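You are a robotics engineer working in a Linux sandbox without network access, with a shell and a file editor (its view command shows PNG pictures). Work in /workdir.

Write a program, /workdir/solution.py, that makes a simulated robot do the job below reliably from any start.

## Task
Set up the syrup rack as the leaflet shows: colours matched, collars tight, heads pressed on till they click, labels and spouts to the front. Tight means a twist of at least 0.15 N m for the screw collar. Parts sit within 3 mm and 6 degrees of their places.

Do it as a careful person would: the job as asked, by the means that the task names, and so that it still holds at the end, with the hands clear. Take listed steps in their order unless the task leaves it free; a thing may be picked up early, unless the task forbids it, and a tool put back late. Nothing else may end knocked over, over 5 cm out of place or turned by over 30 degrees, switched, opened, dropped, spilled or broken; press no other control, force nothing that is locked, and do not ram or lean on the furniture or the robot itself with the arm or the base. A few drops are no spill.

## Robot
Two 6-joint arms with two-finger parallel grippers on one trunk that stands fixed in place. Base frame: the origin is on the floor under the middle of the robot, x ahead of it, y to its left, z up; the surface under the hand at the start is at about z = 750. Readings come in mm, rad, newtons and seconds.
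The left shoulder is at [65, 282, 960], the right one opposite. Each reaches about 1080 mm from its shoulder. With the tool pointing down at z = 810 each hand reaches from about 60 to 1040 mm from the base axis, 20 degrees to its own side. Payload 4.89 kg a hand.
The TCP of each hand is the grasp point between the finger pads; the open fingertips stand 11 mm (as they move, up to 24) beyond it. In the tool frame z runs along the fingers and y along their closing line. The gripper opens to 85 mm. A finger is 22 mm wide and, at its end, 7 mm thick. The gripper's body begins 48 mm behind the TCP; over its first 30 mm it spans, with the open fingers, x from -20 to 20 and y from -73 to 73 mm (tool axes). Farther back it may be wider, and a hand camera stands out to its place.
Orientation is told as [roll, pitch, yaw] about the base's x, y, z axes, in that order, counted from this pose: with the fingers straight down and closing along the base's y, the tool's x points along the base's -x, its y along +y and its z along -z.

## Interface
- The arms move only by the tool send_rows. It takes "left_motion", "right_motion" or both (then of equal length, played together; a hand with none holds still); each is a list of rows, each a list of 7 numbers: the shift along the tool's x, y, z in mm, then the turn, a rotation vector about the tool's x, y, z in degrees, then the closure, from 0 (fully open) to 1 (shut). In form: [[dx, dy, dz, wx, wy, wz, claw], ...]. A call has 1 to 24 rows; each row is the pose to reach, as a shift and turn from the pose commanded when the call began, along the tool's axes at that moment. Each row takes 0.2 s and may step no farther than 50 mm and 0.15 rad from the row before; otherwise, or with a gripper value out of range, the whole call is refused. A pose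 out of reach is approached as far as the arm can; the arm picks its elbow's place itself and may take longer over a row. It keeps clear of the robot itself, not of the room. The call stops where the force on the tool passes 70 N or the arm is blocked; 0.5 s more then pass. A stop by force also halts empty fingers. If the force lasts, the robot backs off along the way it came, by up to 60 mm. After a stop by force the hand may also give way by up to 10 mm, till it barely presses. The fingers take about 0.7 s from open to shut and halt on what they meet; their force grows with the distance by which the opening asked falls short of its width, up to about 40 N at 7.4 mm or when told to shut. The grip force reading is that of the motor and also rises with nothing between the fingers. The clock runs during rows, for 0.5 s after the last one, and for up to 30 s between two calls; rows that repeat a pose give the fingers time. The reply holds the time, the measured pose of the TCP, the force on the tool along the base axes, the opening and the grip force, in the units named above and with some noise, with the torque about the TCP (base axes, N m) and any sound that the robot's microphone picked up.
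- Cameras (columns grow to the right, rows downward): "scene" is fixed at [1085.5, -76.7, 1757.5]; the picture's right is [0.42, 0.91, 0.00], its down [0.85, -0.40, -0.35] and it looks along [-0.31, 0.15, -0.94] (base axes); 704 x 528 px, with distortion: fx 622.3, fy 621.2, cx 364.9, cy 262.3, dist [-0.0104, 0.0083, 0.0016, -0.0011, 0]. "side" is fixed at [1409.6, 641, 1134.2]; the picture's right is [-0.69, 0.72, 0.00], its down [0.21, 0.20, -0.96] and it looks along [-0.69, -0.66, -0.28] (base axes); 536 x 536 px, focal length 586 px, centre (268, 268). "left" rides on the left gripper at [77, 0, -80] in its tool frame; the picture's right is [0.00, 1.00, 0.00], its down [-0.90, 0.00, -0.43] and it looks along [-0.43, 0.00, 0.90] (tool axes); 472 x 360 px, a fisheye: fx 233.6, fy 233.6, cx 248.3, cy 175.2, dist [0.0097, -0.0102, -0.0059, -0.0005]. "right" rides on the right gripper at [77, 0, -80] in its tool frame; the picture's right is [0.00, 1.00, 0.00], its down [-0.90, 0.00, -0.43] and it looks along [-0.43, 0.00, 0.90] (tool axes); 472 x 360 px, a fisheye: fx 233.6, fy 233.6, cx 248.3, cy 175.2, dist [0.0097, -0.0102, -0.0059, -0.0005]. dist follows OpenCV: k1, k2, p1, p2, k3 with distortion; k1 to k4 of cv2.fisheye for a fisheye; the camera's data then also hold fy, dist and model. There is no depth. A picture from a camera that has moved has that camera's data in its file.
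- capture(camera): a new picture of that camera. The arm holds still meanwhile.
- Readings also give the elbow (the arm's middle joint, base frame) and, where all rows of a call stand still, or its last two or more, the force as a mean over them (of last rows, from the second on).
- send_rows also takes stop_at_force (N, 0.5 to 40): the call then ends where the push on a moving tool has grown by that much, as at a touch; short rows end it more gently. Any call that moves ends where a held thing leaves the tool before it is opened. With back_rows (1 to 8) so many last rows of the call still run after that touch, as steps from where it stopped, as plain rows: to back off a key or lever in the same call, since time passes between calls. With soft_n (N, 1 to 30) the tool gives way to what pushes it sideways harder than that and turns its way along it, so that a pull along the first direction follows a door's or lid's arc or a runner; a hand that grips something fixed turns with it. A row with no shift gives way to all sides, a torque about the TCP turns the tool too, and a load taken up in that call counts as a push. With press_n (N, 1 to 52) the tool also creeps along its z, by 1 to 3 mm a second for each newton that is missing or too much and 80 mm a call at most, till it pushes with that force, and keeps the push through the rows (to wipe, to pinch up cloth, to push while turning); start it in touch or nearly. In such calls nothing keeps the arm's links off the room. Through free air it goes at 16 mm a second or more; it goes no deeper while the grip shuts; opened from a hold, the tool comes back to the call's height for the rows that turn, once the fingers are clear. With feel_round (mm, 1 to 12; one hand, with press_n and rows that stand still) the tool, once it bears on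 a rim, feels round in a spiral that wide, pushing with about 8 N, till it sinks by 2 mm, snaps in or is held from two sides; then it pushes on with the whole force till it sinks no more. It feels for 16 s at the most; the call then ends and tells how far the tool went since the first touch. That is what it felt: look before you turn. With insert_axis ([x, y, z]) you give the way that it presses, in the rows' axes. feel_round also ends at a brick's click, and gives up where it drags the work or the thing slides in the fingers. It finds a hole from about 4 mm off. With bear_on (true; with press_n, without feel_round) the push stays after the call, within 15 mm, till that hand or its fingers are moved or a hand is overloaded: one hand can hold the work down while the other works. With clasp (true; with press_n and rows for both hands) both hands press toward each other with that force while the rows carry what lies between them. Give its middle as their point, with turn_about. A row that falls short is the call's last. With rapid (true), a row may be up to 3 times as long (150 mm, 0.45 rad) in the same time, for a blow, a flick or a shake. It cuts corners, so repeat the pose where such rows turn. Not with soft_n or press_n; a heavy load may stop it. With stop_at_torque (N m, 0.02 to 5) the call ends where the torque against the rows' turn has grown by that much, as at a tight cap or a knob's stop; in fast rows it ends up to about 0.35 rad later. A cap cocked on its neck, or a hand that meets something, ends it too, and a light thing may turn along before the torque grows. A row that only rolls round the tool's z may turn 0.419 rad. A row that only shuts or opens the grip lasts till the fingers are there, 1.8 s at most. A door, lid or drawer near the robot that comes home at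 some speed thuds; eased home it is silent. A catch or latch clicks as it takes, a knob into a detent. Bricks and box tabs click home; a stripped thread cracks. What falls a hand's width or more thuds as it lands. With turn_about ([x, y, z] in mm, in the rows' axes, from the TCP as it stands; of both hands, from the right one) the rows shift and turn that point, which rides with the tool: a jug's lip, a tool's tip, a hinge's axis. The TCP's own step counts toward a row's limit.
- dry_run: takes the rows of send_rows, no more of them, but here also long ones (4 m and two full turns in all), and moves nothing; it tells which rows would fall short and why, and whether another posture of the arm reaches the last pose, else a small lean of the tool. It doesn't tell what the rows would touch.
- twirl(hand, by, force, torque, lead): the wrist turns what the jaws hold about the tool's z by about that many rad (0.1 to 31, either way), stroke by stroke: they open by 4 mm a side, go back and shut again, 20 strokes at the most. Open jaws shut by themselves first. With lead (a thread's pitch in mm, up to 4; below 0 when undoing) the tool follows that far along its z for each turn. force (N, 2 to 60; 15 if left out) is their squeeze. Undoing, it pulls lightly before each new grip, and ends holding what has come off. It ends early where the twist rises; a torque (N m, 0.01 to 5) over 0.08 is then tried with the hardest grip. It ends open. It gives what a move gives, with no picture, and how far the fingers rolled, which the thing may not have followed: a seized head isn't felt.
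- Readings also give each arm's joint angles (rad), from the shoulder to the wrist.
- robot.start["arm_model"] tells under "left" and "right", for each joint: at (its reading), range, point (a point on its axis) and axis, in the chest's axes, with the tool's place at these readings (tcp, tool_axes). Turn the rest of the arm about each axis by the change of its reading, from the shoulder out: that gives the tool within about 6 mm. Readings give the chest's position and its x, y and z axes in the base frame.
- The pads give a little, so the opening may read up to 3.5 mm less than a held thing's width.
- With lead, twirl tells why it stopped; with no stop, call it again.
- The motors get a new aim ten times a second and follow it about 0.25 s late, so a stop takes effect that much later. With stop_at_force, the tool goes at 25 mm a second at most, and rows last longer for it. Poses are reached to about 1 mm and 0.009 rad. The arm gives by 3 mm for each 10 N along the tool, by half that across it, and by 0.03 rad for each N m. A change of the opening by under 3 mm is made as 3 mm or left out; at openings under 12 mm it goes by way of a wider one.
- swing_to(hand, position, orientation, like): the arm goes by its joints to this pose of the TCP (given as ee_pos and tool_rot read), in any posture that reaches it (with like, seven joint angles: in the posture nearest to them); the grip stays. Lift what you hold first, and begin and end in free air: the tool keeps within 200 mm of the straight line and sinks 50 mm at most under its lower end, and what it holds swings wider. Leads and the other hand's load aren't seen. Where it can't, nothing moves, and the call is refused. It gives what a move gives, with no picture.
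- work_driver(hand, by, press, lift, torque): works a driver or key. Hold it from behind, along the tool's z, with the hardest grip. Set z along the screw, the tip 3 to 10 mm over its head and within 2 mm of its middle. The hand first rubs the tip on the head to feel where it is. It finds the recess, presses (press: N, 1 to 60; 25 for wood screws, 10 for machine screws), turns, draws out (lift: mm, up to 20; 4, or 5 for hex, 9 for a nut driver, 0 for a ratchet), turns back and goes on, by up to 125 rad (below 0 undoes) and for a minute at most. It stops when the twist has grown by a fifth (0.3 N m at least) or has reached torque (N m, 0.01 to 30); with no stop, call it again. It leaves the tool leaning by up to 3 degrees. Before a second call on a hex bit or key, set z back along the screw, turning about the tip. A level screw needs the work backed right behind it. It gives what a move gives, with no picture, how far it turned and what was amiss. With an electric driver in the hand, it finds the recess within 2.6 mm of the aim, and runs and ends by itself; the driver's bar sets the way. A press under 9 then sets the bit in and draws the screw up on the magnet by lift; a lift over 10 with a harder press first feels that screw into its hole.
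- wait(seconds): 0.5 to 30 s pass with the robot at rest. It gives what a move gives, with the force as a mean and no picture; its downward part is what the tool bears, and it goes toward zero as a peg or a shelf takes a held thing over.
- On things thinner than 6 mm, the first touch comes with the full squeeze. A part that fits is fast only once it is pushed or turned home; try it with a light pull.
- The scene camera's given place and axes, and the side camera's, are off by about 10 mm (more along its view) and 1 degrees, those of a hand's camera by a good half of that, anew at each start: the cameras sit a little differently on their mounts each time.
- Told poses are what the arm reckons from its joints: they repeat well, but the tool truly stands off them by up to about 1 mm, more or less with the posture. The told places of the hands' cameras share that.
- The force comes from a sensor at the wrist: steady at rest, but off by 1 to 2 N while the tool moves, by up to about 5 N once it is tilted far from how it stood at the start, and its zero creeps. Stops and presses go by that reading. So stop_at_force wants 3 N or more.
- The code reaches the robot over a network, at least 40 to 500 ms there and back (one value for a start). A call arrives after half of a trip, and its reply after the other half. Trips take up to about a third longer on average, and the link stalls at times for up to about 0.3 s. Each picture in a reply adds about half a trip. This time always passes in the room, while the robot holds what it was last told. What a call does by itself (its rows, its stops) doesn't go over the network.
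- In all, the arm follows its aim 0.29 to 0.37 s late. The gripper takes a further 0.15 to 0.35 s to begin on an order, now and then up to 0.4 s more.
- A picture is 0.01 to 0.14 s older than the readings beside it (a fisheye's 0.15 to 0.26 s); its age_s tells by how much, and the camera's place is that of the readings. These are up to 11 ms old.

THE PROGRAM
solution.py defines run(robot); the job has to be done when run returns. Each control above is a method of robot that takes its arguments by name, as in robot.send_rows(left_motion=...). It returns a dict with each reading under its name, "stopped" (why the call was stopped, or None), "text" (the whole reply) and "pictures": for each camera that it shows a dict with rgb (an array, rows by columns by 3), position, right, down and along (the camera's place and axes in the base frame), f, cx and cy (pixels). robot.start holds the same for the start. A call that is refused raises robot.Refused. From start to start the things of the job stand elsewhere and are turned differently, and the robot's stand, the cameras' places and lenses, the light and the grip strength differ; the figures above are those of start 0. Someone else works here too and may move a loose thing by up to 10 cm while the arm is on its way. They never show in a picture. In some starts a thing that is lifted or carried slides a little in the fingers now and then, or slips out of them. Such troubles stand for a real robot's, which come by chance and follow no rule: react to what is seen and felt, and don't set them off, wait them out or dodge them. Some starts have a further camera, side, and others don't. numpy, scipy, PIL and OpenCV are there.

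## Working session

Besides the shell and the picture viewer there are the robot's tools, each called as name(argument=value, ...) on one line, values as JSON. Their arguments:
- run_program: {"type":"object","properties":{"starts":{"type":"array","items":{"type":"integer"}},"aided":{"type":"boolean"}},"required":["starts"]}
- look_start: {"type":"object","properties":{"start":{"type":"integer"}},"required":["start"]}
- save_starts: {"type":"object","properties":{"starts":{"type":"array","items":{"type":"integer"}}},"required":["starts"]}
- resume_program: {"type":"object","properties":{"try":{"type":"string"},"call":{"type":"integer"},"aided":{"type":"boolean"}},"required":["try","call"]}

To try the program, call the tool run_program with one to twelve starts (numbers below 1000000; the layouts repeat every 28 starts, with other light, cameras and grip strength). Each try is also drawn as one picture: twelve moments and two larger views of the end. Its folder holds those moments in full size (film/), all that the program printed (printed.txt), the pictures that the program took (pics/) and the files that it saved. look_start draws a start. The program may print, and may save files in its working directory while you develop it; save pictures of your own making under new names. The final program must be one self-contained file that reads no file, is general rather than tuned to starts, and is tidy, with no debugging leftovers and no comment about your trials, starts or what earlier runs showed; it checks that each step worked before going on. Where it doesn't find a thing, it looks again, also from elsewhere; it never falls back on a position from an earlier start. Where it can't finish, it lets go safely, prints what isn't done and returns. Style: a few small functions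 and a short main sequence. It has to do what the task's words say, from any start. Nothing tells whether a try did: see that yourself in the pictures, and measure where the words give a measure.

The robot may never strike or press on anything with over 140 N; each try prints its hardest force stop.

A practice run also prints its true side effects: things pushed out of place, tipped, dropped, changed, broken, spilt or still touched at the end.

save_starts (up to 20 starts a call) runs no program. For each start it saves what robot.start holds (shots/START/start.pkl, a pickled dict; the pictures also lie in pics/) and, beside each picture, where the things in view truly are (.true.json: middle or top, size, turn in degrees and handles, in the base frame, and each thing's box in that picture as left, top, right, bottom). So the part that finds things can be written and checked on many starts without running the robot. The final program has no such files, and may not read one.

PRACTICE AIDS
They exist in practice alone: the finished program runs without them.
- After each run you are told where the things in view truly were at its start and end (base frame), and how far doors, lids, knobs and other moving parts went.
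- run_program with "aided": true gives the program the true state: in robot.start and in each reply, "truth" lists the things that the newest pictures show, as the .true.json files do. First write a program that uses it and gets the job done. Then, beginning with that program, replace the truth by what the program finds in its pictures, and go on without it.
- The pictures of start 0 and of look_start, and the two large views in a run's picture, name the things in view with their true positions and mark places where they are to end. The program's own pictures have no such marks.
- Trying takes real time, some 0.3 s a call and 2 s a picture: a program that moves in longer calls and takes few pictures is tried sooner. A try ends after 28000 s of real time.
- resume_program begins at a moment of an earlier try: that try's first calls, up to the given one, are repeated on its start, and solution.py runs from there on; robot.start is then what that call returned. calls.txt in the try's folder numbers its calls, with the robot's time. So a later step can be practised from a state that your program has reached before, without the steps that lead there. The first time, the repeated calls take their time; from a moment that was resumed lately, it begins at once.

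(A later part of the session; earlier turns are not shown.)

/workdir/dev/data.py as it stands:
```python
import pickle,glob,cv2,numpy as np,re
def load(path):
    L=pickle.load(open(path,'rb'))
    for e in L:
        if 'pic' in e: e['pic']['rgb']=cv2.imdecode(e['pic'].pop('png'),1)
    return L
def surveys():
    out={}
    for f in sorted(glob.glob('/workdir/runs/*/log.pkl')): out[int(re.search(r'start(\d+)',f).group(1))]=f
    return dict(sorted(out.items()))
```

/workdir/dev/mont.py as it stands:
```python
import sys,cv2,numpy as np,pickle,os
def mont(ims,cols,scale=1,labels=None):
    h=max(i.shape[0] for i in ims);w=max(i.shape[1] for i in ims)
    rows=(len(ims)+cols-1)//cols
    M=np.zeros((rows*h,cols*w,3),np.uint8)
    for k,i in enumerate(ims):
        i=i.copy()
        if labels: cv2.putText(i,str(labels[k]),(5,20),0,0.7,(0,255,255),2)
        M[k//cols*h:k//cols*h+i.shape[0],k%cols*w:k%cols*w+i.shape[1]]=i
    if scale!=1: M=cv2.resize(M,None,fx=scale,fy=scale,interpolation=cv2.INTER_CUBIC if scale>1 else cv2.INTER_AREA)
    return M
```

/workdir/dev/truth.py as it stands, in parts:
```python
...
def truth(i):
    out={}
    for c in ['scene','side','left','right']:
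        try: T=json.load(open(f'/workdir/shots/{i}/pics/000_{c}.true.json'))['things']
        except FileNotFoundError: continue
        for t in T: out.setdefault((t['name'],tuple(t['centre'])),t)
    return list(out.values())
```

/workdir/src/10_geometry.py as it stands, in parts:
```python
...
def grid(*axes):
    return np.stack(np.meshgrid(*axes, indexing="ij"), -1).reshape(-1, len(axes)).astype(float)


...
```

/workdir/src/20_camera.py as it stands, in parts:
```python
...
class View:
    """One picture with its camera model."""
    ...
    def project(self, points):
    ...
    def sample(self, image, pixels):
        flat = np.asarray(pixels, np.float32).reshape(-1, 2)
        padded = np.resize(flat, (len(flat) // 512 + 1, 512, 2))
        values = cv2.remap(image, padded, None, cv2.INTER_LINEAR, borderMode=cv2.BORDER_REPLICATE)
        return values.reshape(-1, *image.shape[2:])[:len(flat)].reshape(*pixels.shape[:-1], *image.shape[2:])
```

```bash
cd /workdir && cat dev/base.py dev/survey_tail.py; ls runs | tr '\n' ' '
```

```text
import numpy as np, cv2, pickle
from scipy.spatial.transform import Rotation as Rot
DOWN=np.diag([-1.,1.,-1.])
def rot(v): return Rot.from_rotvec(v).as_matrix()
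def rz(a): return rot([0,0,a])
def toolR(rpy): return Rot.from_euler('xyz',rpy).as_matrix()@DOWN
def rpy(R): return Rot.from_matrix(R@DOWN).as_euler('xyz')
class Arm:
    def __init__(s,robot,side):
        s.r=robot; s.side=side; s.last=robot.start
        s.p=np.array(s.last[side+'_ee_pos']); s.R=toolR(s.last[side+'_tool_rot']); s.claw=0
    def meas(s): return np.array(s.last[s.side+'_ee_pos']),toolR(s.last[s.side+'_tool_rot'])
    def go(s,p=None,R=None,claw=None,step=45,turn=.14,hold=0,**kw):
        p=s.p if p is None else np.array(p,float); R=s.R if R is None else R
        c=s.claw if claw is None else claw
        while True:
            d=s.R.T@(p-s.p); w=Rot.from_matrix(s.R.T@R).as_rotvec()
            n=max(1,int(np.ceil(np.linalg.norm(d)/step)),int(np.ceil(np.linalg.norm(w)/turn)))
            m=min(n,24-hold)
            rows=[[*(d*k/n),*np.degrees(w*k/n),c] for k in range(1,m+1)]
            rows+=[rows[-1]]*hold
            s.last=s.r.send_rows(**{s.side+'_motion':[[float(x) for x in r] for r in rows]},**kw)
            s.claw=c
            if s.last['stopped']:
                s.p,s.R=s.meas(); return s.last
            s.p=s.p+s.R@d*m/n; s.R=s.R@rot(w*m/n)
            if m==n: return s.last
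def brief(tag,A,r=None):
    r=r or A.last; s=A.side
    extra={k:v for k,v in r.items() if not k.startswith(('left_','right_','chest','truth','pictures','text','time_s','left joints','right joints')) and v is not None}
    print(f"{tag}: t={r['time_s']} p={r[s+'_ee_pos']} rot={r[s+'_tool_rot']} F={r[s+'_wrist_force']} T={r[s+'_wrist_torque']} w={r[s+'_gripper_width']} g={r[s+'_grasp_force']}",extra)
def find(r,name): return [t for t in r['truth'] if t['name']==name]
def show(r,*keys):
    print('   ',[(t['name'],t['centre'],t['yaw'],t['tilt']) for t in r['truth'] if any(k in t['name'] for k in keys)])
def wrap(a): return (a+np.pi)%(2*np.pi)-np.pi
def yawR(a): return rz(a)@DOWN
def sync(A): A.p,A.R=A.meas()
def turn_to(A,p,yaw):
    y0=rpy(A.R)[2]; n=int(abs(yaw-y0)/2.5)+1; p0=A.p.copy()
    for k in range(1,n+1): A.go(p0+(np.array(p)-p0)*k/n,yawR(y0+(yaw-y0)*k/n))
import sys,pickle
MOUNT=np.eye(4); MOUNT[:3,:3]=np.array([[0,1,0],[-.9028,0,-.43],[-.43,0,.9028]]).T; MOUNT[:3,3]=77,0,-80
def view_pose(target,azimuth,lean,distance):
    cam=shift(*target)@turn(Z,azimuth)@turn(Y,-lean)@shift(z=distance)@turn(Y,15)@turn(Y,180)
    return cam@shift(-77,0,80)
def go_pose(A,T):
    y0=rpy(A.R)[2]; y1=rpy(T[:3,:3])[2]
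    if abs(y1-y0)>2.5: A.go((A.p+T[:3,3])/2,yawR((y0+y1)/2))
    A.go(T[:3,3],T[:3,:3])
LOG=[]
def cap(robot,A,name,tag):
    A.last=robot.wait(seconds=.6); r=robot.capture(camera=name); p=dict(r['pictures'][name]); p['png']=cv2.imencode('.png',p.pop('rgb'))[1]
    LOG.append(dict(cam=name,tag=tag,pic=p,read={k:v for k,v in A.last.items() if k not in('pictures','text','truth')},truth=r['truth']))
VIEWS=[((700,-300),0,25,440),((740,-280),80,30,470),((720,-260),150,10,430),((660,-260),0,0,430),((720,-300),-80,30,470),((760,-20),20,18,425)]
def run(robot):
    S=robot.start; T={}
    for t in S['truth']: T.setdefault(t['name'],t)
    arms={'right':Arm(robot,'right'),'left':Arm(robot,'left')}
    for s,m in (('right',1),('left',-1)):
        A=arms[s]; A.go([A.p[0],A.p[1],1120]); A.go([450,-450*m,1120])
    cap(robot,A,'scene','scene')
    for s,m in (('right',1),('left',-1)):
        A=arms[s]
        for (x,y),az,lean,d in VIEWS:
            go_pose(A,view_pose((x,y*m,750),az*m,lean,d)); cap(robot,A,s,'survey')
            if any('reach' in k for k in A.last): print('short',s,x,y,az,A.last['text'][-200:])
        if s=='right':
            for n in ['vanilla flask','caramel flask','mint flask','syrup rack']:
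                if n not in T: continue
                c=T[n]['centre']
                far=np.hypot(c[0]-60,c[1]+420)>800
                if c[0]<640: az,lean=(90,25) if c[1]>-330 else (-60,25)
                else: az,lean=(10,35) if far else (20,15)
                P=view_pose(c,az,lean,300 if c[0]>640 else 340)
                go_pose(A,shift(z=1090-P[2,3])@P if c[0]<700 else A and P); go_pose(A,P); cap(robot,A,s,n)
                A.go([A.p[0]-20,A.p[1],1080])
        else:
            c=np.array(T['cream pump']['centre'])
            for tgt,lean,d,tag in ((c+[0,0,50],10,200,'pumps'),(c+[125,0,-70],15,270,'board'),(c+[130,0,-70],10,190,'board')):
                go_pose(A,view_pose(tgt,0,lean,d)); cap(robot,A,s,tag)
            A.go([A.p[0]-60,A.p[1],1000]); A.go([A.p[0]-40,A.p[1],1090])
        go_pose(A,shift(450,-450*m,1120)@turn(Y,180))
    pickle.dump(LOG,open('log.pkl','wb'))
003_start1 004_start1 005_start1 006_start1 007_start1 008_start18 009_start0 009_start14 009_start26 010_start14 010_start26 011_start0 011_start1 011_start10 011_start11 011_start2 011_start3 011_start4 011_start5 011_start6 011_start7 011_start8 011_start9 012_start12 012_start13 012_start15 012_start16 012_start19 012_start20 012_start21 012_start22 012_start23 012_start25 012_start27 
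```

```bash
cd /workdir && cat > dev/t4.py <<'E'
import sys; sys.path.insert(0,'/workdir/dev')
from data import *; from mont import *
s=int(sys.argv[1]); L=load(surveys()[s])
ims=[e['pic']['rgb'][...,::-1] for e in L if e['cam']!='scene']
cv2.imwrite('view/a.png',mont(ims,4,1,[e['cam'][0]+' '+e['tag'] for e in L if e['cam']!='scene']))
cv2.imwrite('view/b.png',cv2.resize(L[0]['pic']['rgb'][...,::-1],None,fx=2,fy=2,interpolation=cv2.INTER_CUBIC))
E
python3 dev/t4.py 0
```

```text
(no output)
```

View /workdir/view/a.png

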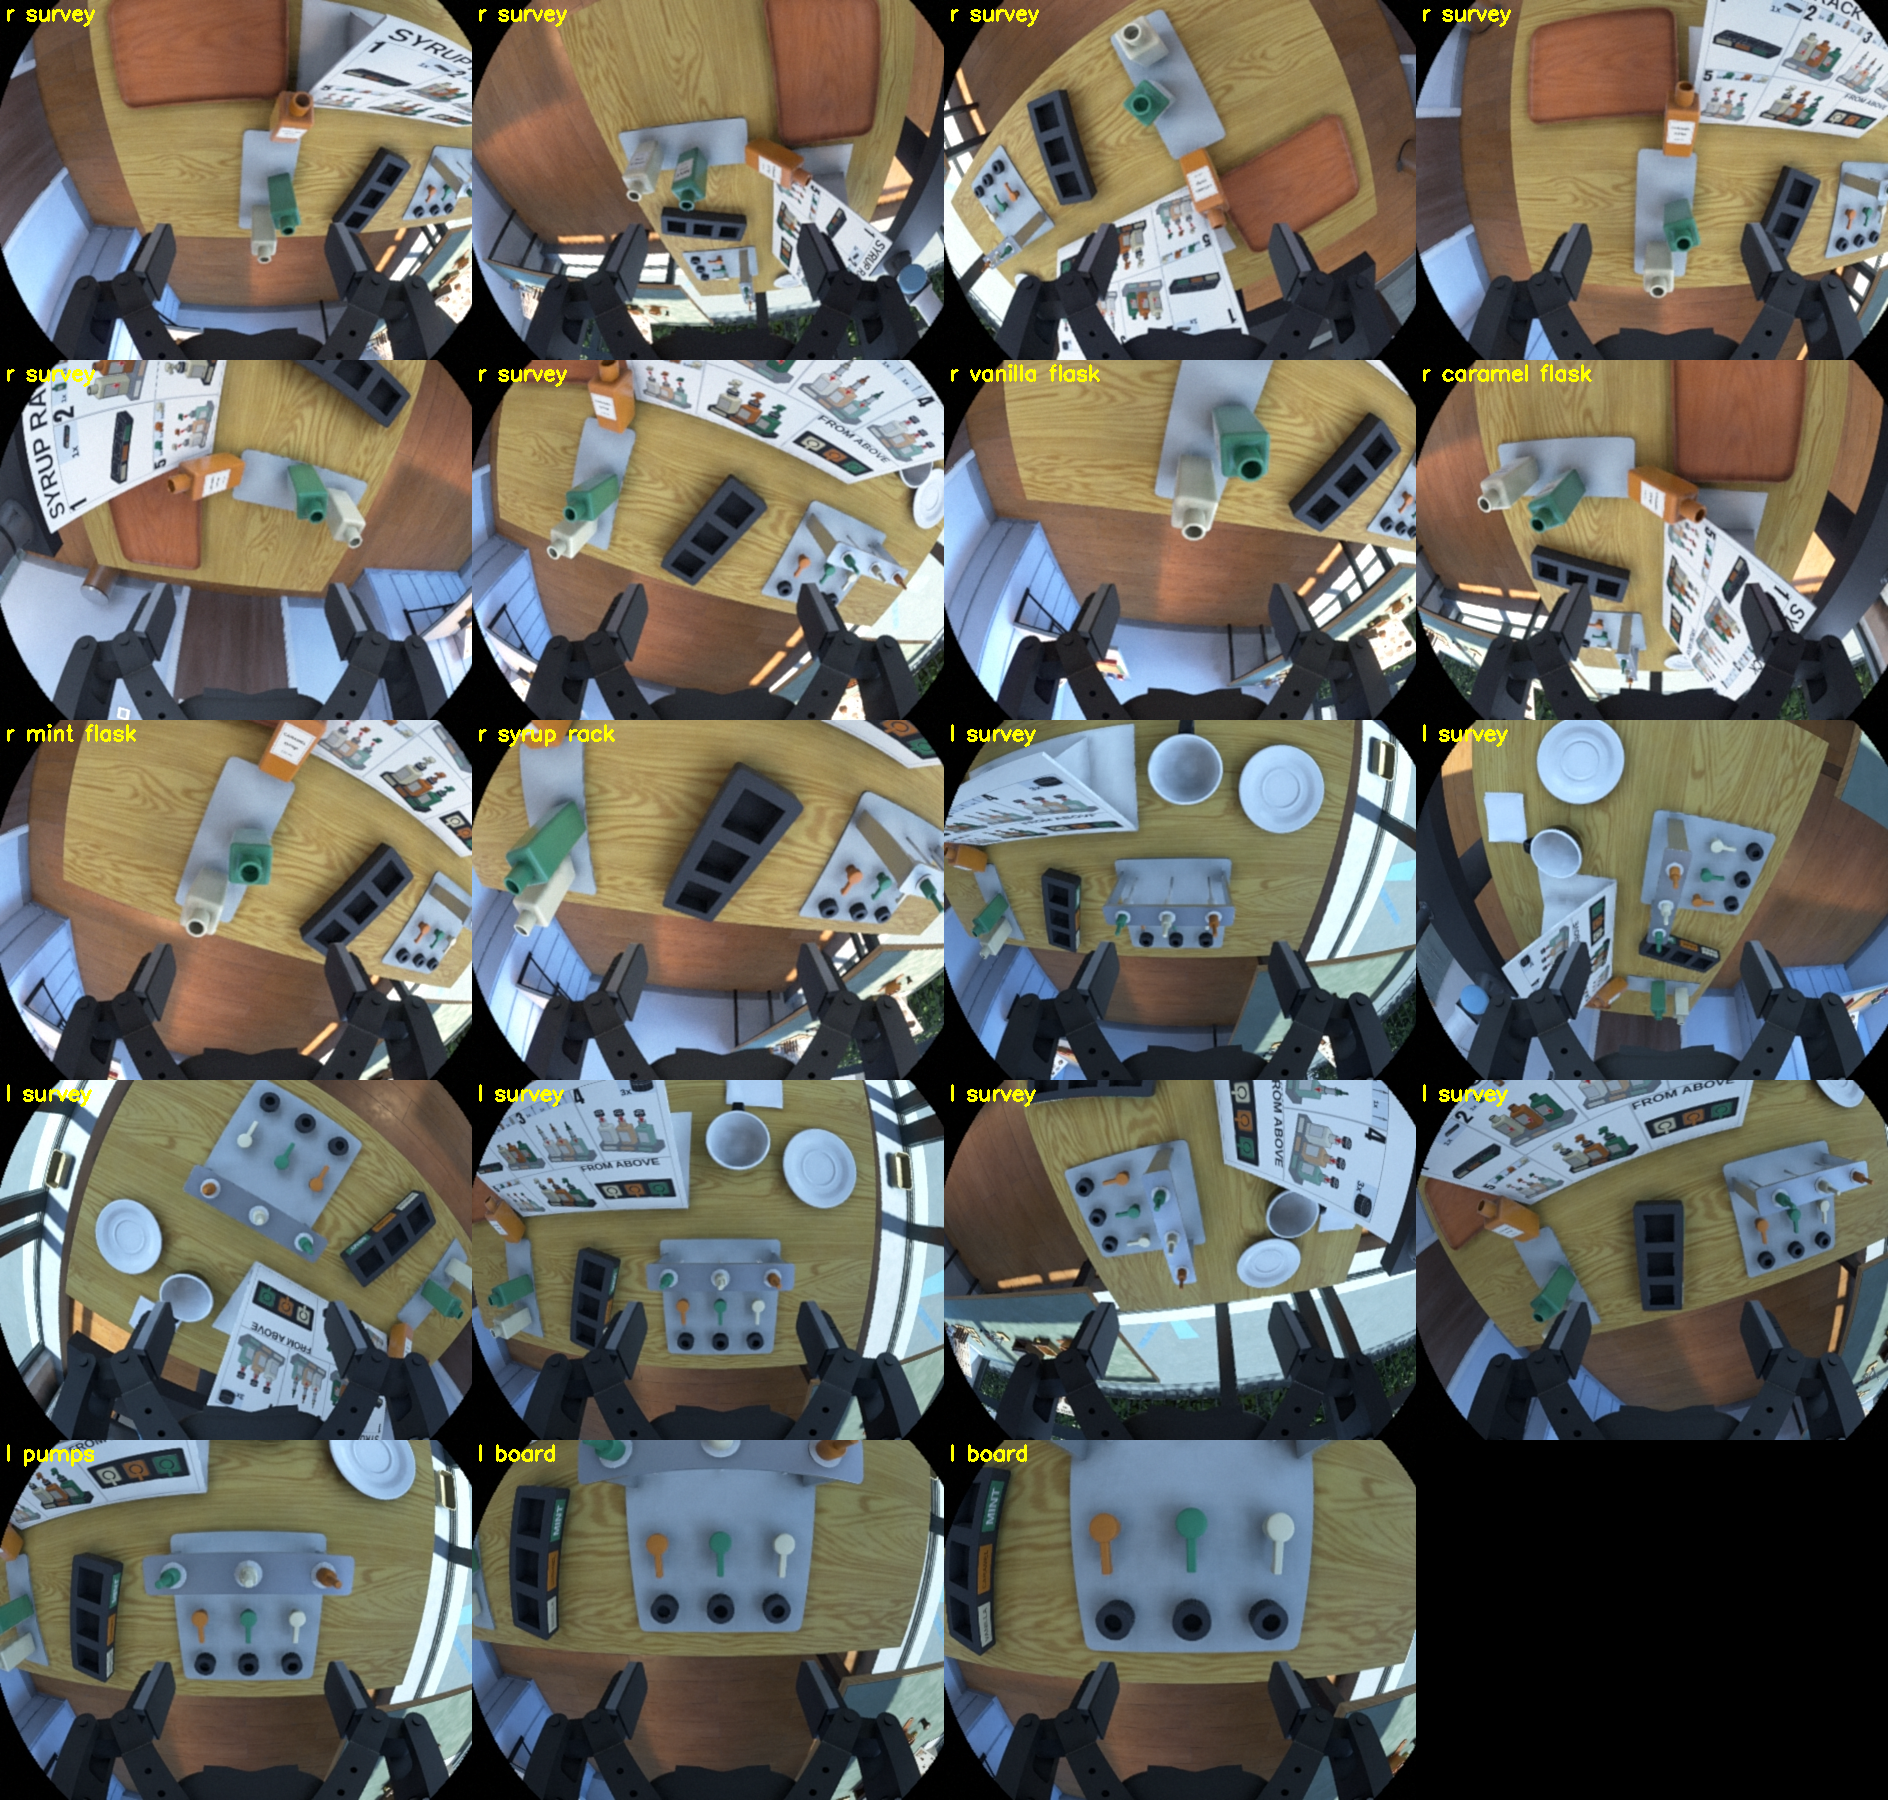

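View /workdir/view/b.png

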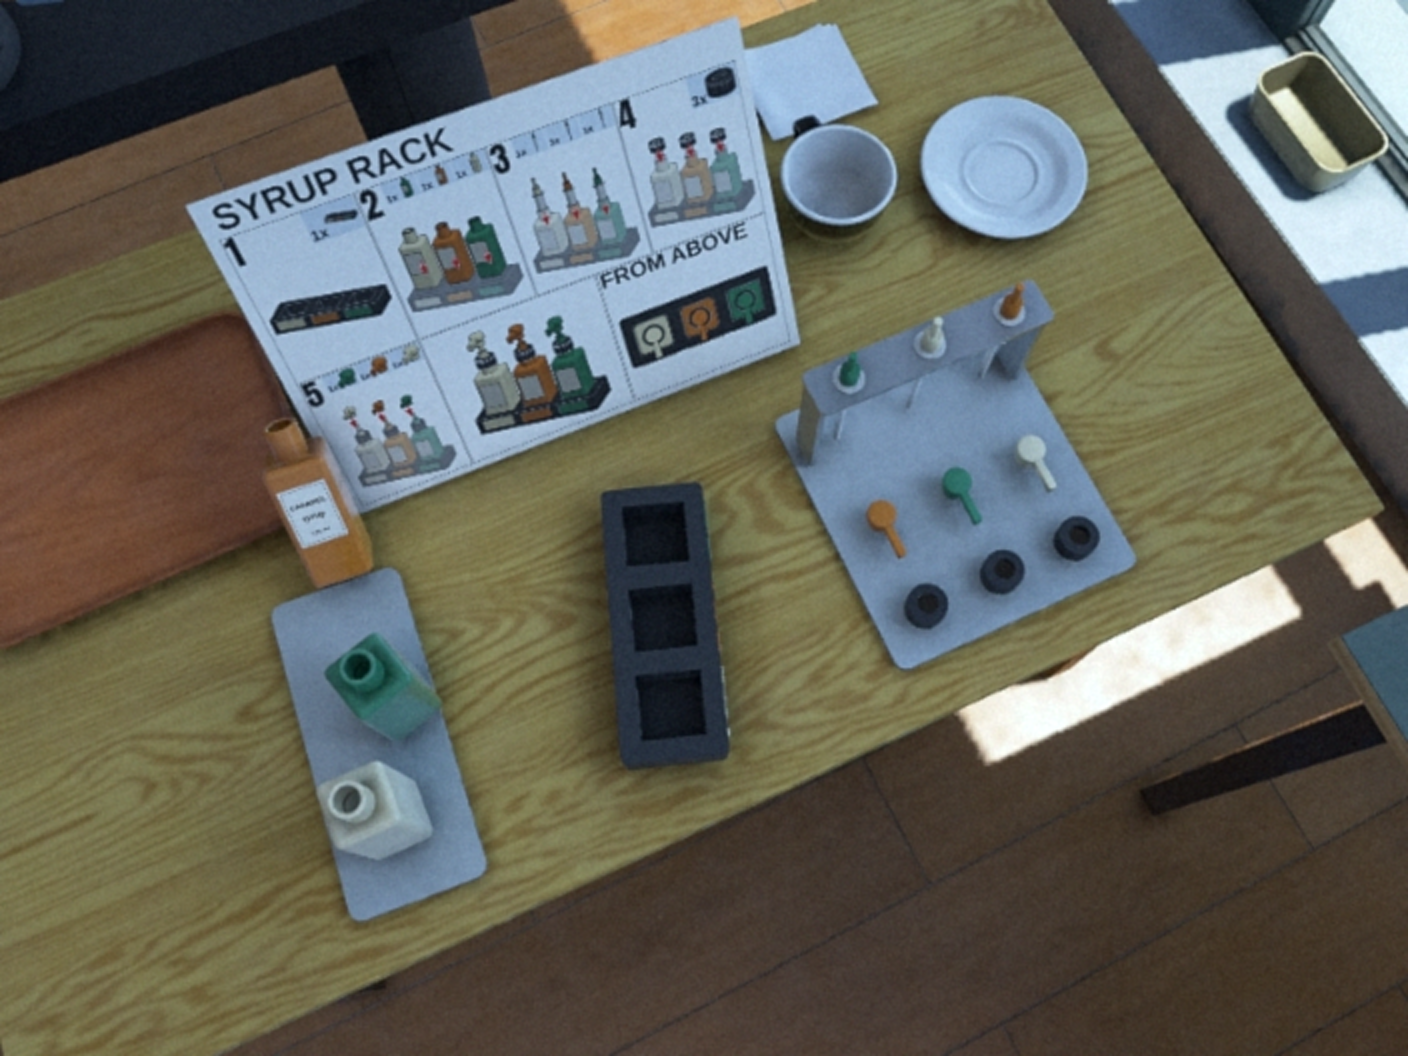

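```bash
cd /workdir && cat > dev/t5.py <<'E'
import sys; sys.path.insert(0,'/workdir/dev')
exec(open('/workdir/src/10_geometry.py').read()); exec(open('/workdir/src/20_camera.py').read())
from data import *; from mont import *; from truth import truth
ims=[];lab=[]
for s in range(28):
    if s in surveys(): p=load(surveys()[s])[0]['pic']
    else: p=pickle.load(open(f'shots/{s}/start.pkl','rb'))['pictures']['scene']
    v=View('scene',p)
    xs,ys=np.arange(330,1050,2.6),np.arange(-620,620,2.6)
    P=grid(xs,ys,[765]).reshape(len(xs),len(ys),3)
    ims.append(v.sample(v.rgb,v.project(P))[...,::-1]); lab.append(s)
    T={t['name']:t for t in truth(s)}
    f=lambda n:'%s %d/%d'%(T[n]['centre'],T[n]['yaw'],T[n]['tilt']) if n in T else '-'
    print(s,'rack',f('syrup rack'),'|',f('vanilla flask'),f('caramel flask'),f('mint flask'))
cv2.imwrite('view/a.png',mont(ims,4,1,lab))
print(truth(0))
E
python3 dev/t5.py | sed 's/, /,/g' | cut -c1-2500
```

```text
0 rack [838.0,-17.0,768.0] 161/0 | [895.0,-273.0,825.0] 0/0 [638.0,-237.0,817.0] 85/41 [809.0,-236.0,825.0] 16/0
1 rack [711.0,-7.0,768.0] -96/0 | [833.0,-225.0,825.0] 63/0 [610.0,-302.0,825.0] 121/0 [721.0,-214.0,825.0] -95/0
2 rack [725.0,120.0,768.0] -151/0 | [718.0,-178.0,825.0] 66/0 [596.0,-136.0,825.0] 58/0 [721.0,-88.0,825.0] -16/0
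3 rack [769.0,-99.0,768.0] 17/0 | [817.0,-289.0,825.0] 167/0 [696.0,-479.0,775.0] -88/90 [798.0,-487.0,775.0] 98/90
4 rack [692.0,-108.0,768.0] -37/0 | [745.0,-285.0,825.0] -178/0 [642.0,-283.0,825.0] 25/0 [703.0,-366.0,825.0] 64/0
5 rack [710.0,-82.0,768.0] -134/0 | [848.0,-245.0,825.0] 168/0 [629.0,-342.0,825.0] -99/0 [728.0,-276.0,825.0] -17/0
6 rack [707.0,-122.0,768.0] -130/0 | [857.0,-376.0,825.0] -78/0 [626.0,-394.0,825.0] 81/0 [731.0,-377.0,825.0] 101/0
7 rack [791.0,74.0,768.0] 90/0 | [894.0,-174.0,825.0] 54/0 [675.0,-193.0,825.0] -90/0 [729.0,-286.0,775.0] 69/90
8 rack [713.0,135.0,768.0] -171/0 | [782.0,-199.0,825.0] -51/0 [771.0,-106.0,825.0] -105/0 [586.0,-182.0,825.0] -89/0
9 rack [699.0,42.0,768.0] -115/0 | [779.0,-213.0,825.0] 56/0 [633.0,-239.0,825.0] 65/0 [720.0,-133.0,825.0] -157/0
10 rack [850.0,93.0,768.0] 37/0 | [923.0,-77.0,823.0] 141/10 [959.0,-187.0,825.0] -99/0 [827.0,-287.0,775.0] -177/90
11 rack [728.0,-5.0,768.0] 88/0 | [814.0,-247.0,825.0] 93/0 [736.0,-318.0,824.0] 125/13 [651.0,-116.0,775.0] -152/90
12 rack [716.0,62.0,768.0] 174/0 | [592.0,-323.0,775.0] -125/90 [711.0,-148.0,825.0] -142/0 [746.0,-333.0,775.0] 95/90
13 rack [746.0,8.0,768.0] 163/0 | [854.0,-238.0,825.0] 76/0 [622.0,-276.0,825.0] -131/0 [741.0,-278.0,825.0] 29/0
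14 rack [719.0,36.0,768.0] -9/0 | [709.0,-56.0,788.0] -96/77 [532.0,-178.0,818.0] 176/37 [673.0,-329.0,775.0] 69/90
15 rack [700.0,-23.0,768.0] -7/0 | [688.0,-104.0,797.0] -97/68 [623.0,-274.0,825.0] 69/0 [718.0,-273.0,825.0] -156/0
16 rack [734.0,-29.0,768.0] -141/0 | [850.0,-297.0,825.0] 103/0 [611.0,-297.0,825.0] -151/0 [716.0,-264.0,825.0] 115/0
17 rack [778.0,-39.0,768.0] -166/0 | [854.0,-260.0,825.0] -142/0 [686.0,-243.0,825.0] -54/0 [767.0,-237.0,825.0] -1/0
18 rack [713.0,69.0,768.0] -178/0 | [753.0,-283.0,825.0] 85/0 [594.0,-263.0,825.0] 66/0 [725.0,-200.0,825.0] 9/0
19 rack [721.0,-2.0,768.0] -47/0 | [808.0,-230.0,825.0] 87/0 [665.0,-304.0,825.0] 48/0 [788.0,-156.0,785.0] 128/90
20 rack [723.0,-64.0,768.0] 129/0 | [707.0,-260.0,825.0] 13/0 [607.0,-272.0,825.0] 95/0 [697.0,-336.0,825.0] -115/0
21 rack [727.0,-102.0,768.0] 73/0 | [899.0,-345.0,825.0] -172/0 [718.0,-310.0,825.0] 132/0 [801.0,-478.0,775.0] -5/90
22 rack [783.0,89.0,768.0] 107/0 | [922.0,-157.0,825.0] -92/0 [678.0,-278.0,775.0] 91/90 [771.0,-41.0,808.0] -25/62
23 rack [785.0,-12.0,768.0] -161/0 | [959.0,-439.0,775.0] -84/90 [729.0,-143.0,787.0] 104/79 [879.0,-341.0,825.0] -165/0
24 rack [731.0,-18.0,768.0] -166/0 | [663.0,-333.0,825.0] 73/0 [678.0,-228.0,825.0] -143/0 [746.0,-311.0,825.0] 77/0
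25 rack [725.0,-63.0,768.0] -86/0 | [847.0,-309.0,825.0] 170/0 [620.0,-149.0,775.0] -161/90 [769.0,-344.0,825.0] 175/0
26 rack [799.0,-11.0,768.0] 82/0 | [826.0,-286.0,825.0] 17/0 [630.0,-96.0,775.0] 7/90 [779.0,-204.0,825.0] 36/0
27 rack [694.0,0.0,768.0] -58/0 | [788.0,-241.0,825.0] 62/0 [528.0,-320.0,785.0] -54/82 [672.0,-191.0,825.0] -76/0
[{'name': 'syrup rack','centre': [838.0,-17.0,768.0],'size': [230.0,86.0,36.0],'yaw': 161.0,'tilt': 0,'foot_top_z': [750.0,786.0],'box': [300,241,365,385]},{'name': 'vanilla flask','centre': [895.0,-273.0,825.0],'size': [50.0,50.0,138.0],'yaw': 0.0,'tilt': 0,'foot_top_z': [756.0,894.0],'box': [158,381,216,430]},{'name': 'cream pump','centre': [745.0,260.0,840.0],'size': [26.0,26.0,160.0],'yaw': 90.0,'tilt': 0,'foot_top_z': [760.0,920.0],'box': [452,158,473,204]},{'name': 'caramel flask','centre': [638.0,-237.0,817.0],'size': [50.0,50.0,138.0],'yaw': 85.0,'tilt': 41,'foot_top_z': [748.0,885.0],'box': [131,208,187,294]},{'name': 'orange pump','centre': [745.0,332.0,840.0],'size': [26.0,26.0,160.0],'yaw': 90.0,'tilt': 0,'foot_top_z': [760.0,920.0],'box': [489,141,512,189]},{'name': 'mint flask','centre': [809.0,-236.0,825.0],'size': [50.0,50.0,138.0],'yaw': 16.0,'tilt': 0,'foot_top_z': [756.0,894.0],'box': [162,316,221,371]},{'name': 'green pump','centre': [745.0,188.0,840.0],'size': [26.0,26.0,160.0],'yaw': 90.0,'tilt': 0,'foot_top_z': [760.0,920.0],'box': [416,176,432,220]},{'name': 'screw collar','centre': [915.0,188.0,766.0],'size': [35.0,35.0,20.0],'yaw': 90.0,'tilt': 0,'foot_top_z': [756.0,776.0],'box': [452,291,474,315]},{'name': 'cream pump head','centre': [844.0,332.0,768.0],'size': [25.0,53.0,25.0],'yaw': 90.0,'tilt': 0,'foot_top_z': [756.0,781.0],'box': [507,217,528,247]},{'name': 'screw collar','centre': [915.0,260.0,766.0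],'size': [35.0,35.0,20.0],'yaw': 90.0,'tilt': 0,'foot_top_z': [756.0,776.0],'box': [490,275,512,297]},{'name': 'orange pump head','centre': [844.0,188.0,768.0],'size': [25.0,53.0,25.0],'yaw': 90.0,'tilt': 0,'foot_top_z': [756.0,781.0],'box': [433,250,453,280]},{'name': 'screw collar','centre': [915.0,332.0,766.0],'size': [35.0,35.0,20.0],'yaw': 90.0,'tilt': 0,'foot_top_z': [756.0,776.0],'box': [526,258,550,281]},{'name': 'green pump head','centre': [844.0,260.0,768.0],'size': [25.0,53.0,25.0],'yaw': 90.0,'tilt': 0,'foot_top_z': [756.0,781.0],'box': [471,233,491,263]},{'name': 'coffee cup','centre': [520.0,289.0,784.0],'size': [133.0,104.0,69.0],'yaw': 178.0,'tilt': 0,'foot_top_z': [750.0,819.0],'box': [391,57,448,122]},{'name': 'leaflet','centre': [546.0,-7.0,883.0],'size': [420.0,193.0,265.0],'yaw': 89.0,'tilt': 0,'foot_top_z': [750.0,1015.0],'box': [100,8,400,257]},{'name': 'wide draining board','centre': [830.0,260.0,814.0],'size': [230.0,250.0,128.0],'yaw': 90.0,'tilt': 0,'foot_top_z': [750.0,878.0],'box': [387,140,568,336]}
```

View /workdir/view/a.png

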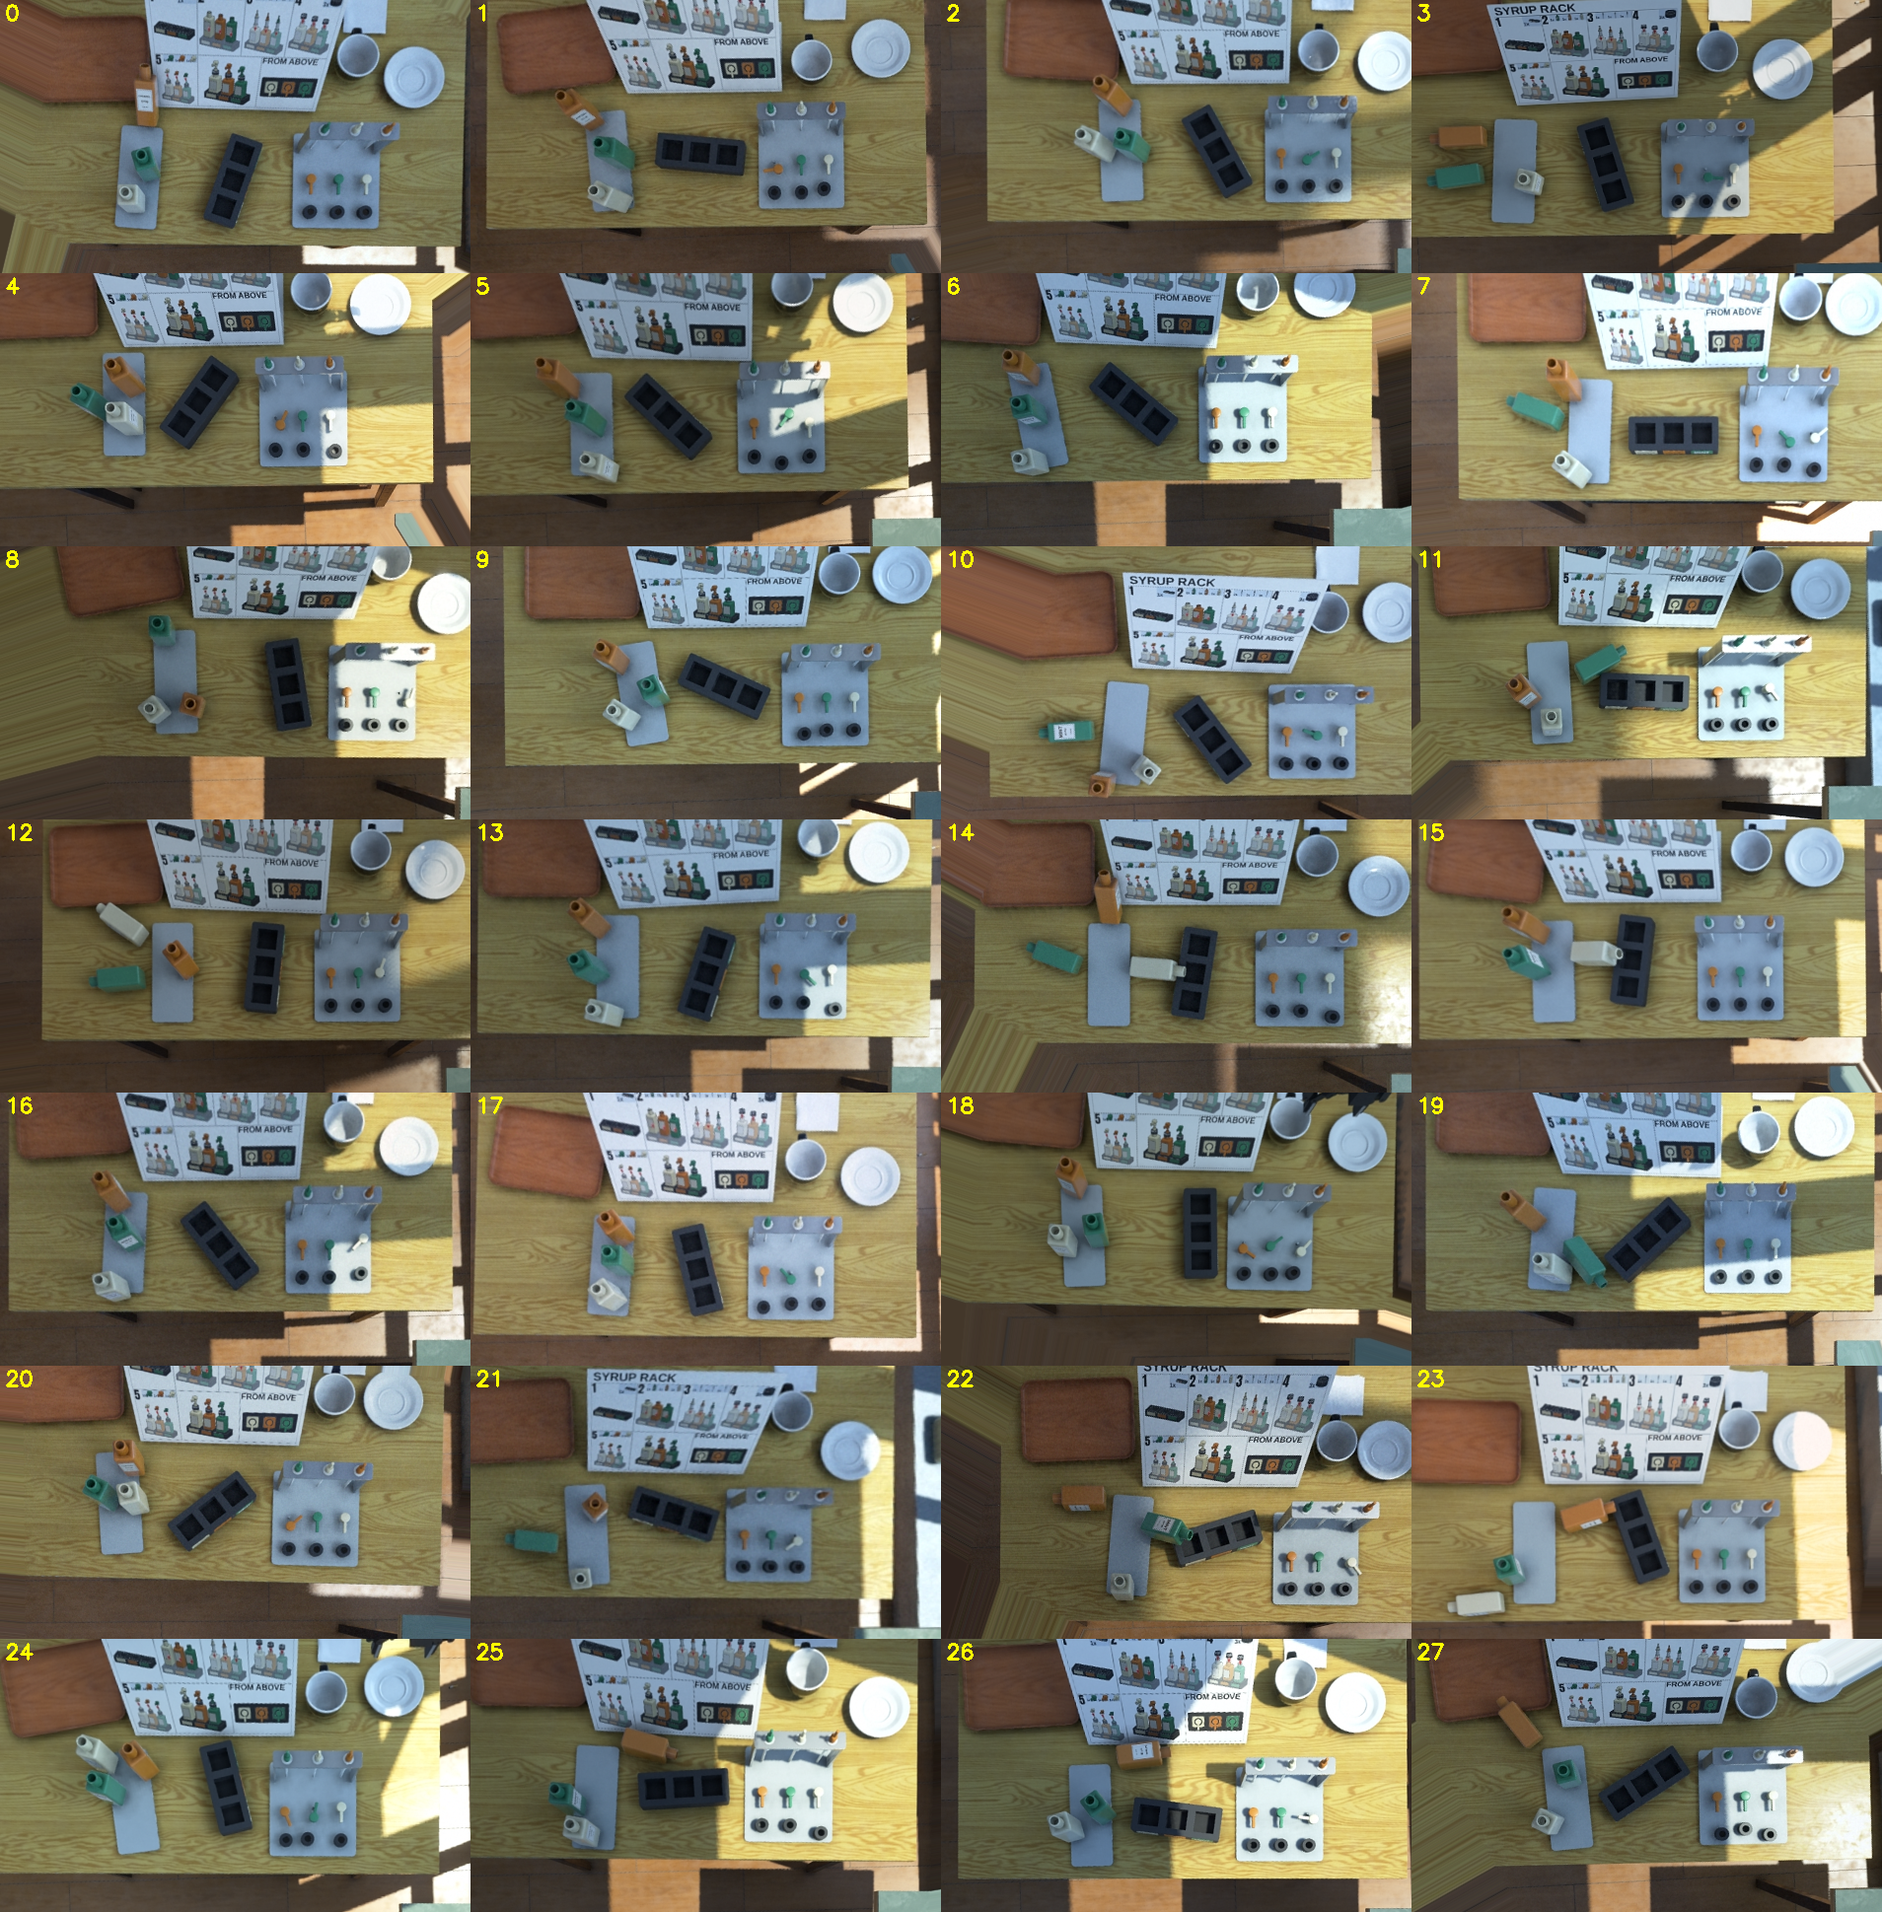

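```bash
cd /workdir && ls runs/008_start18/pics runs/007_start1/pics | tr '\n' ' '; cat runs/008_start18/printed.txt | cut -c1-260 | head -12; python3 - <<'E'
import sys; sys.path.insert(0,'/workdir/dev')
from mont import *; import glob
fs=sorted(glob.glob('runs/008_start18/pics/*right.png'))[1:]
cv2.imwrite('view/a.png',mont([cv2.imread(f) for f in fs],3,1.3,[f[-13:] for f in fs]))
from data import *
for s,f in surveys().items():
    L=pickle.load(open(f,'rb')); seen={}
    for k,e in enumerate(L):
        for t in e['truth']:
            if 'collar' in t['name']: continue
            o=seen.setdefault(t['name'],t['centre'])
            if np.linalg.norm(np.subtract(o,t['centre']))>2.5: print(s,k,e['tag'],t['name'],o,t['centre']); seen[t['name']]=t['centre']
E
```

```text
runs/007_start1/pics: 112_left.json 112_left.png 115_left.json 115_left.png 118_left.json 118_left.png 123_left.json 123_left.png 125_left.json 125_left.png 147_left.json 147_left.png 148_side.json 148_side.png  runs/008_start18/pics: 000_left.json 000_left.png 000_right.json 000_right.png 000_scene.json 000_scene.png 000_side.json 000_side.png 004_left.json 004_left.png 010_left.json 010_left.png 011_side.json 011_side.png 028_right.json 028_right.png 033_right.json 033_right.png 038_right.json 038_right.png 043_right.json 043_right.png grip: t=8.8 p=[676.9, 67.7, 787.9] rot=[-0.004, 0.003, -1.539] F=[-2.8, -0.3, 1.4] T=[0.1, 0.33, -0.07] w=19.5 g=46.6 {}
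lift: t=12.2 p=[677.7, 68.0, 809.2] rot=[-0.007, 0.003, -1.539] F=[-0.2, 0.1, -14.8] T=[-0.01, 0.5, -0.02] w=19.5 g=46.5 {}
    [('syrup rack', [713.0, 69.0, 788.0], -178.0, 1)]
turn: t=17.8 p=[689.8, 9.8, 809.9] rot=[-0.005, 0.002, -0.536] F=[-0.2, 0.5, -14.7] T=[-0.53, 0.25, 0.01] w=19.5 g=46.6 {}
    [('syrup rack', [708.0, 41.0, 789.0], -121.0, 1)]
down: t=20.0 p=[689.8, 8.8, 791.0] rot=[0.024, 0.003, -0.537] F=[-0.1, -1.9, -11.4] T=[-0.09, 0.17, -0.04] w=19.5 g=46.8 {'stopped': "stopped in row 4 (left hand): the force on the tool changed by as much as was asked; the commanded pose now lies on the row's 
    [('syrup rack', [709.0, 40.0, 771.0], -121.0, 2)]
R: t=33.1 p=[699.8, -59.8, 1000.6] rot=[-0.014, 1.306, -1.583] F=[-1.5, 4.1, 1.3] T=[-0.39, 0.0, -0.15] w=85.2 g=0.1 {}
L: t=37.0 p=[702.9, 157.1, 1045.9] rot=[-0.021, 0.007, -0.003] F=[-0.4, 0.4, -0.1] T=[-0.05, -0.07, 0.0] w=85.2 g=0.0 {}
L: t=42.1 p=[702.9, 157.1, 1045.9] rot=[-0.021, 0.007, -0.003] F=[0.0, 0.1, 0.3] T=[-0.01, -0.02, -0.01] w=50.0 g=0.2 {}
L: t=47.0 p=[702.9, 157.1, 1045.9] rot=[-0.021, 0.007, -0.003] F=[-0.2, 0.2, 0.3] T=[-0.02, -0.05, -0.01] w=17.2 g=0.1 {}
L: t=54.3 p=[702.5, 157.3, 1046.5] rot=[0.011, 0.026, 1.569] F=[0.0, 0.0, 0.1] T=[0.02, -0.01, 0.0] w=50.0 g=0.1 {}
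```

View /workdir/view/a.png

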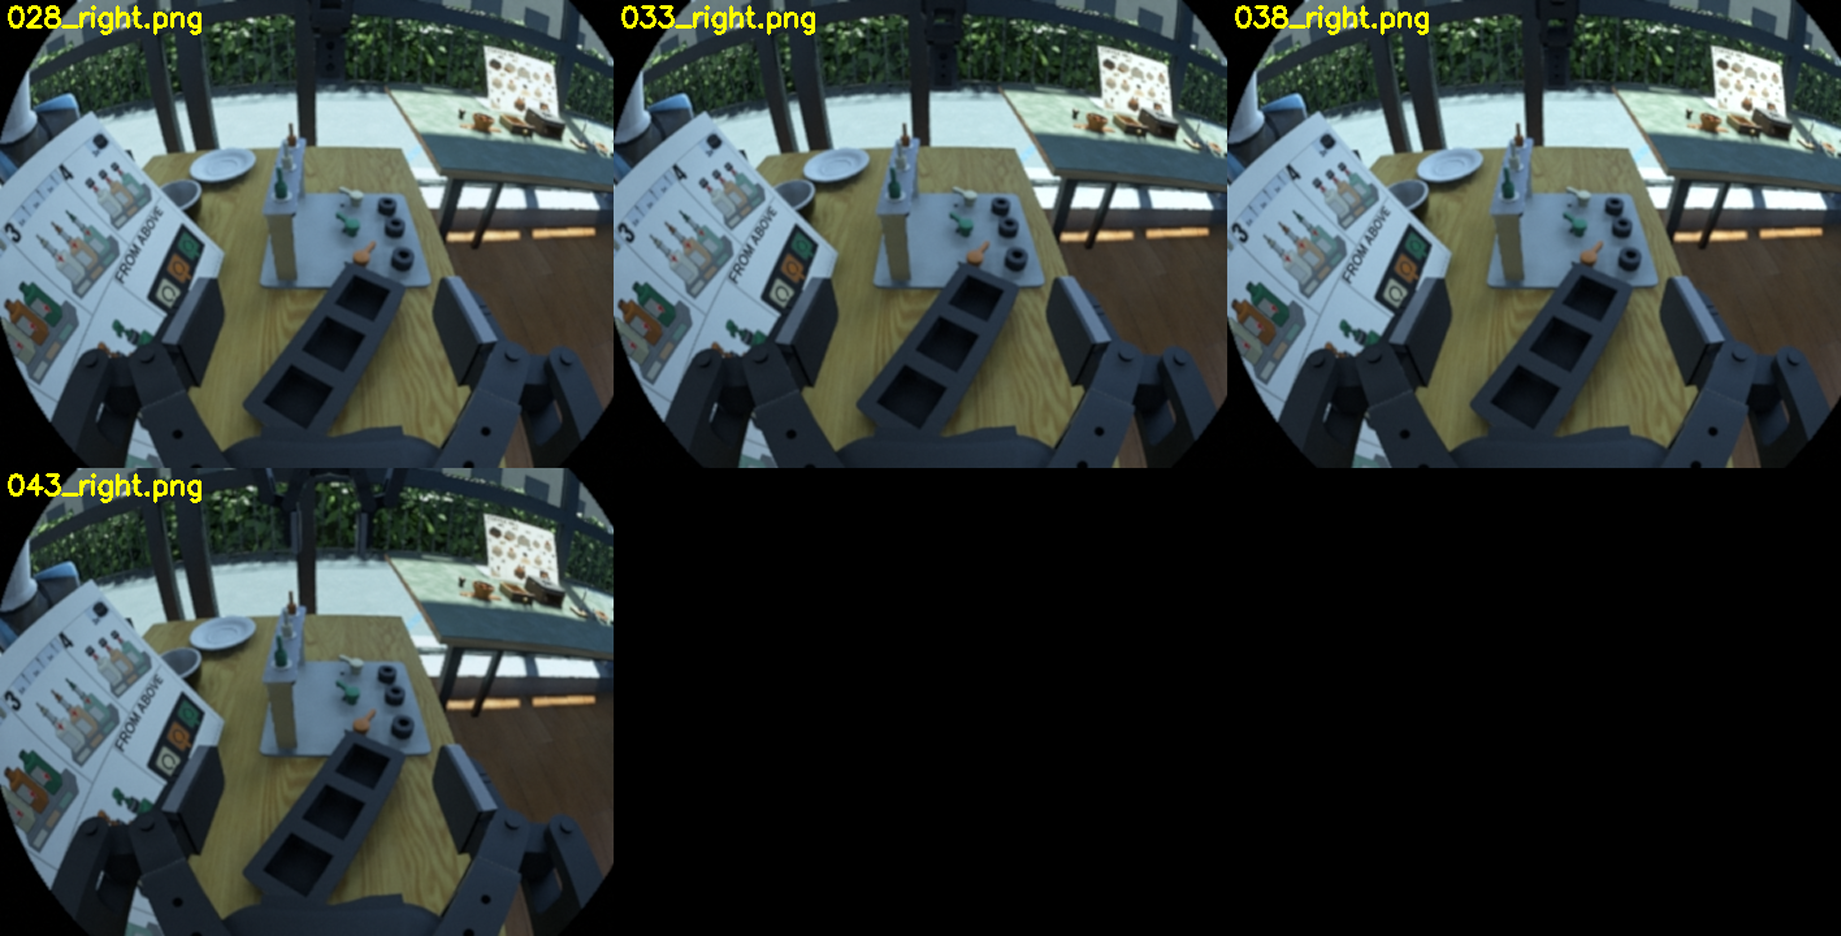

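```bash
cd /workdir && python3 - <<'E'
import sys; sys.path.insert(0,'/workdir/dev')
from mont import *; import glob
fs=[f for f in sorted(glob.glob('runs/005_start1/pics/*.png'))+sorted(glob.glob('runs/007_start1/pics/*.png')) if ('left' in f or 'right' in f) and '000_' not in f]
print(len(fs))
cv2.imwrite('view/a.png',mont([cv2.imread(f)[20:330,90:410] for f in fs],5,1.15,[f[5:8]+f[-14:-4] for f in fs]))
E
```

```text
21
```

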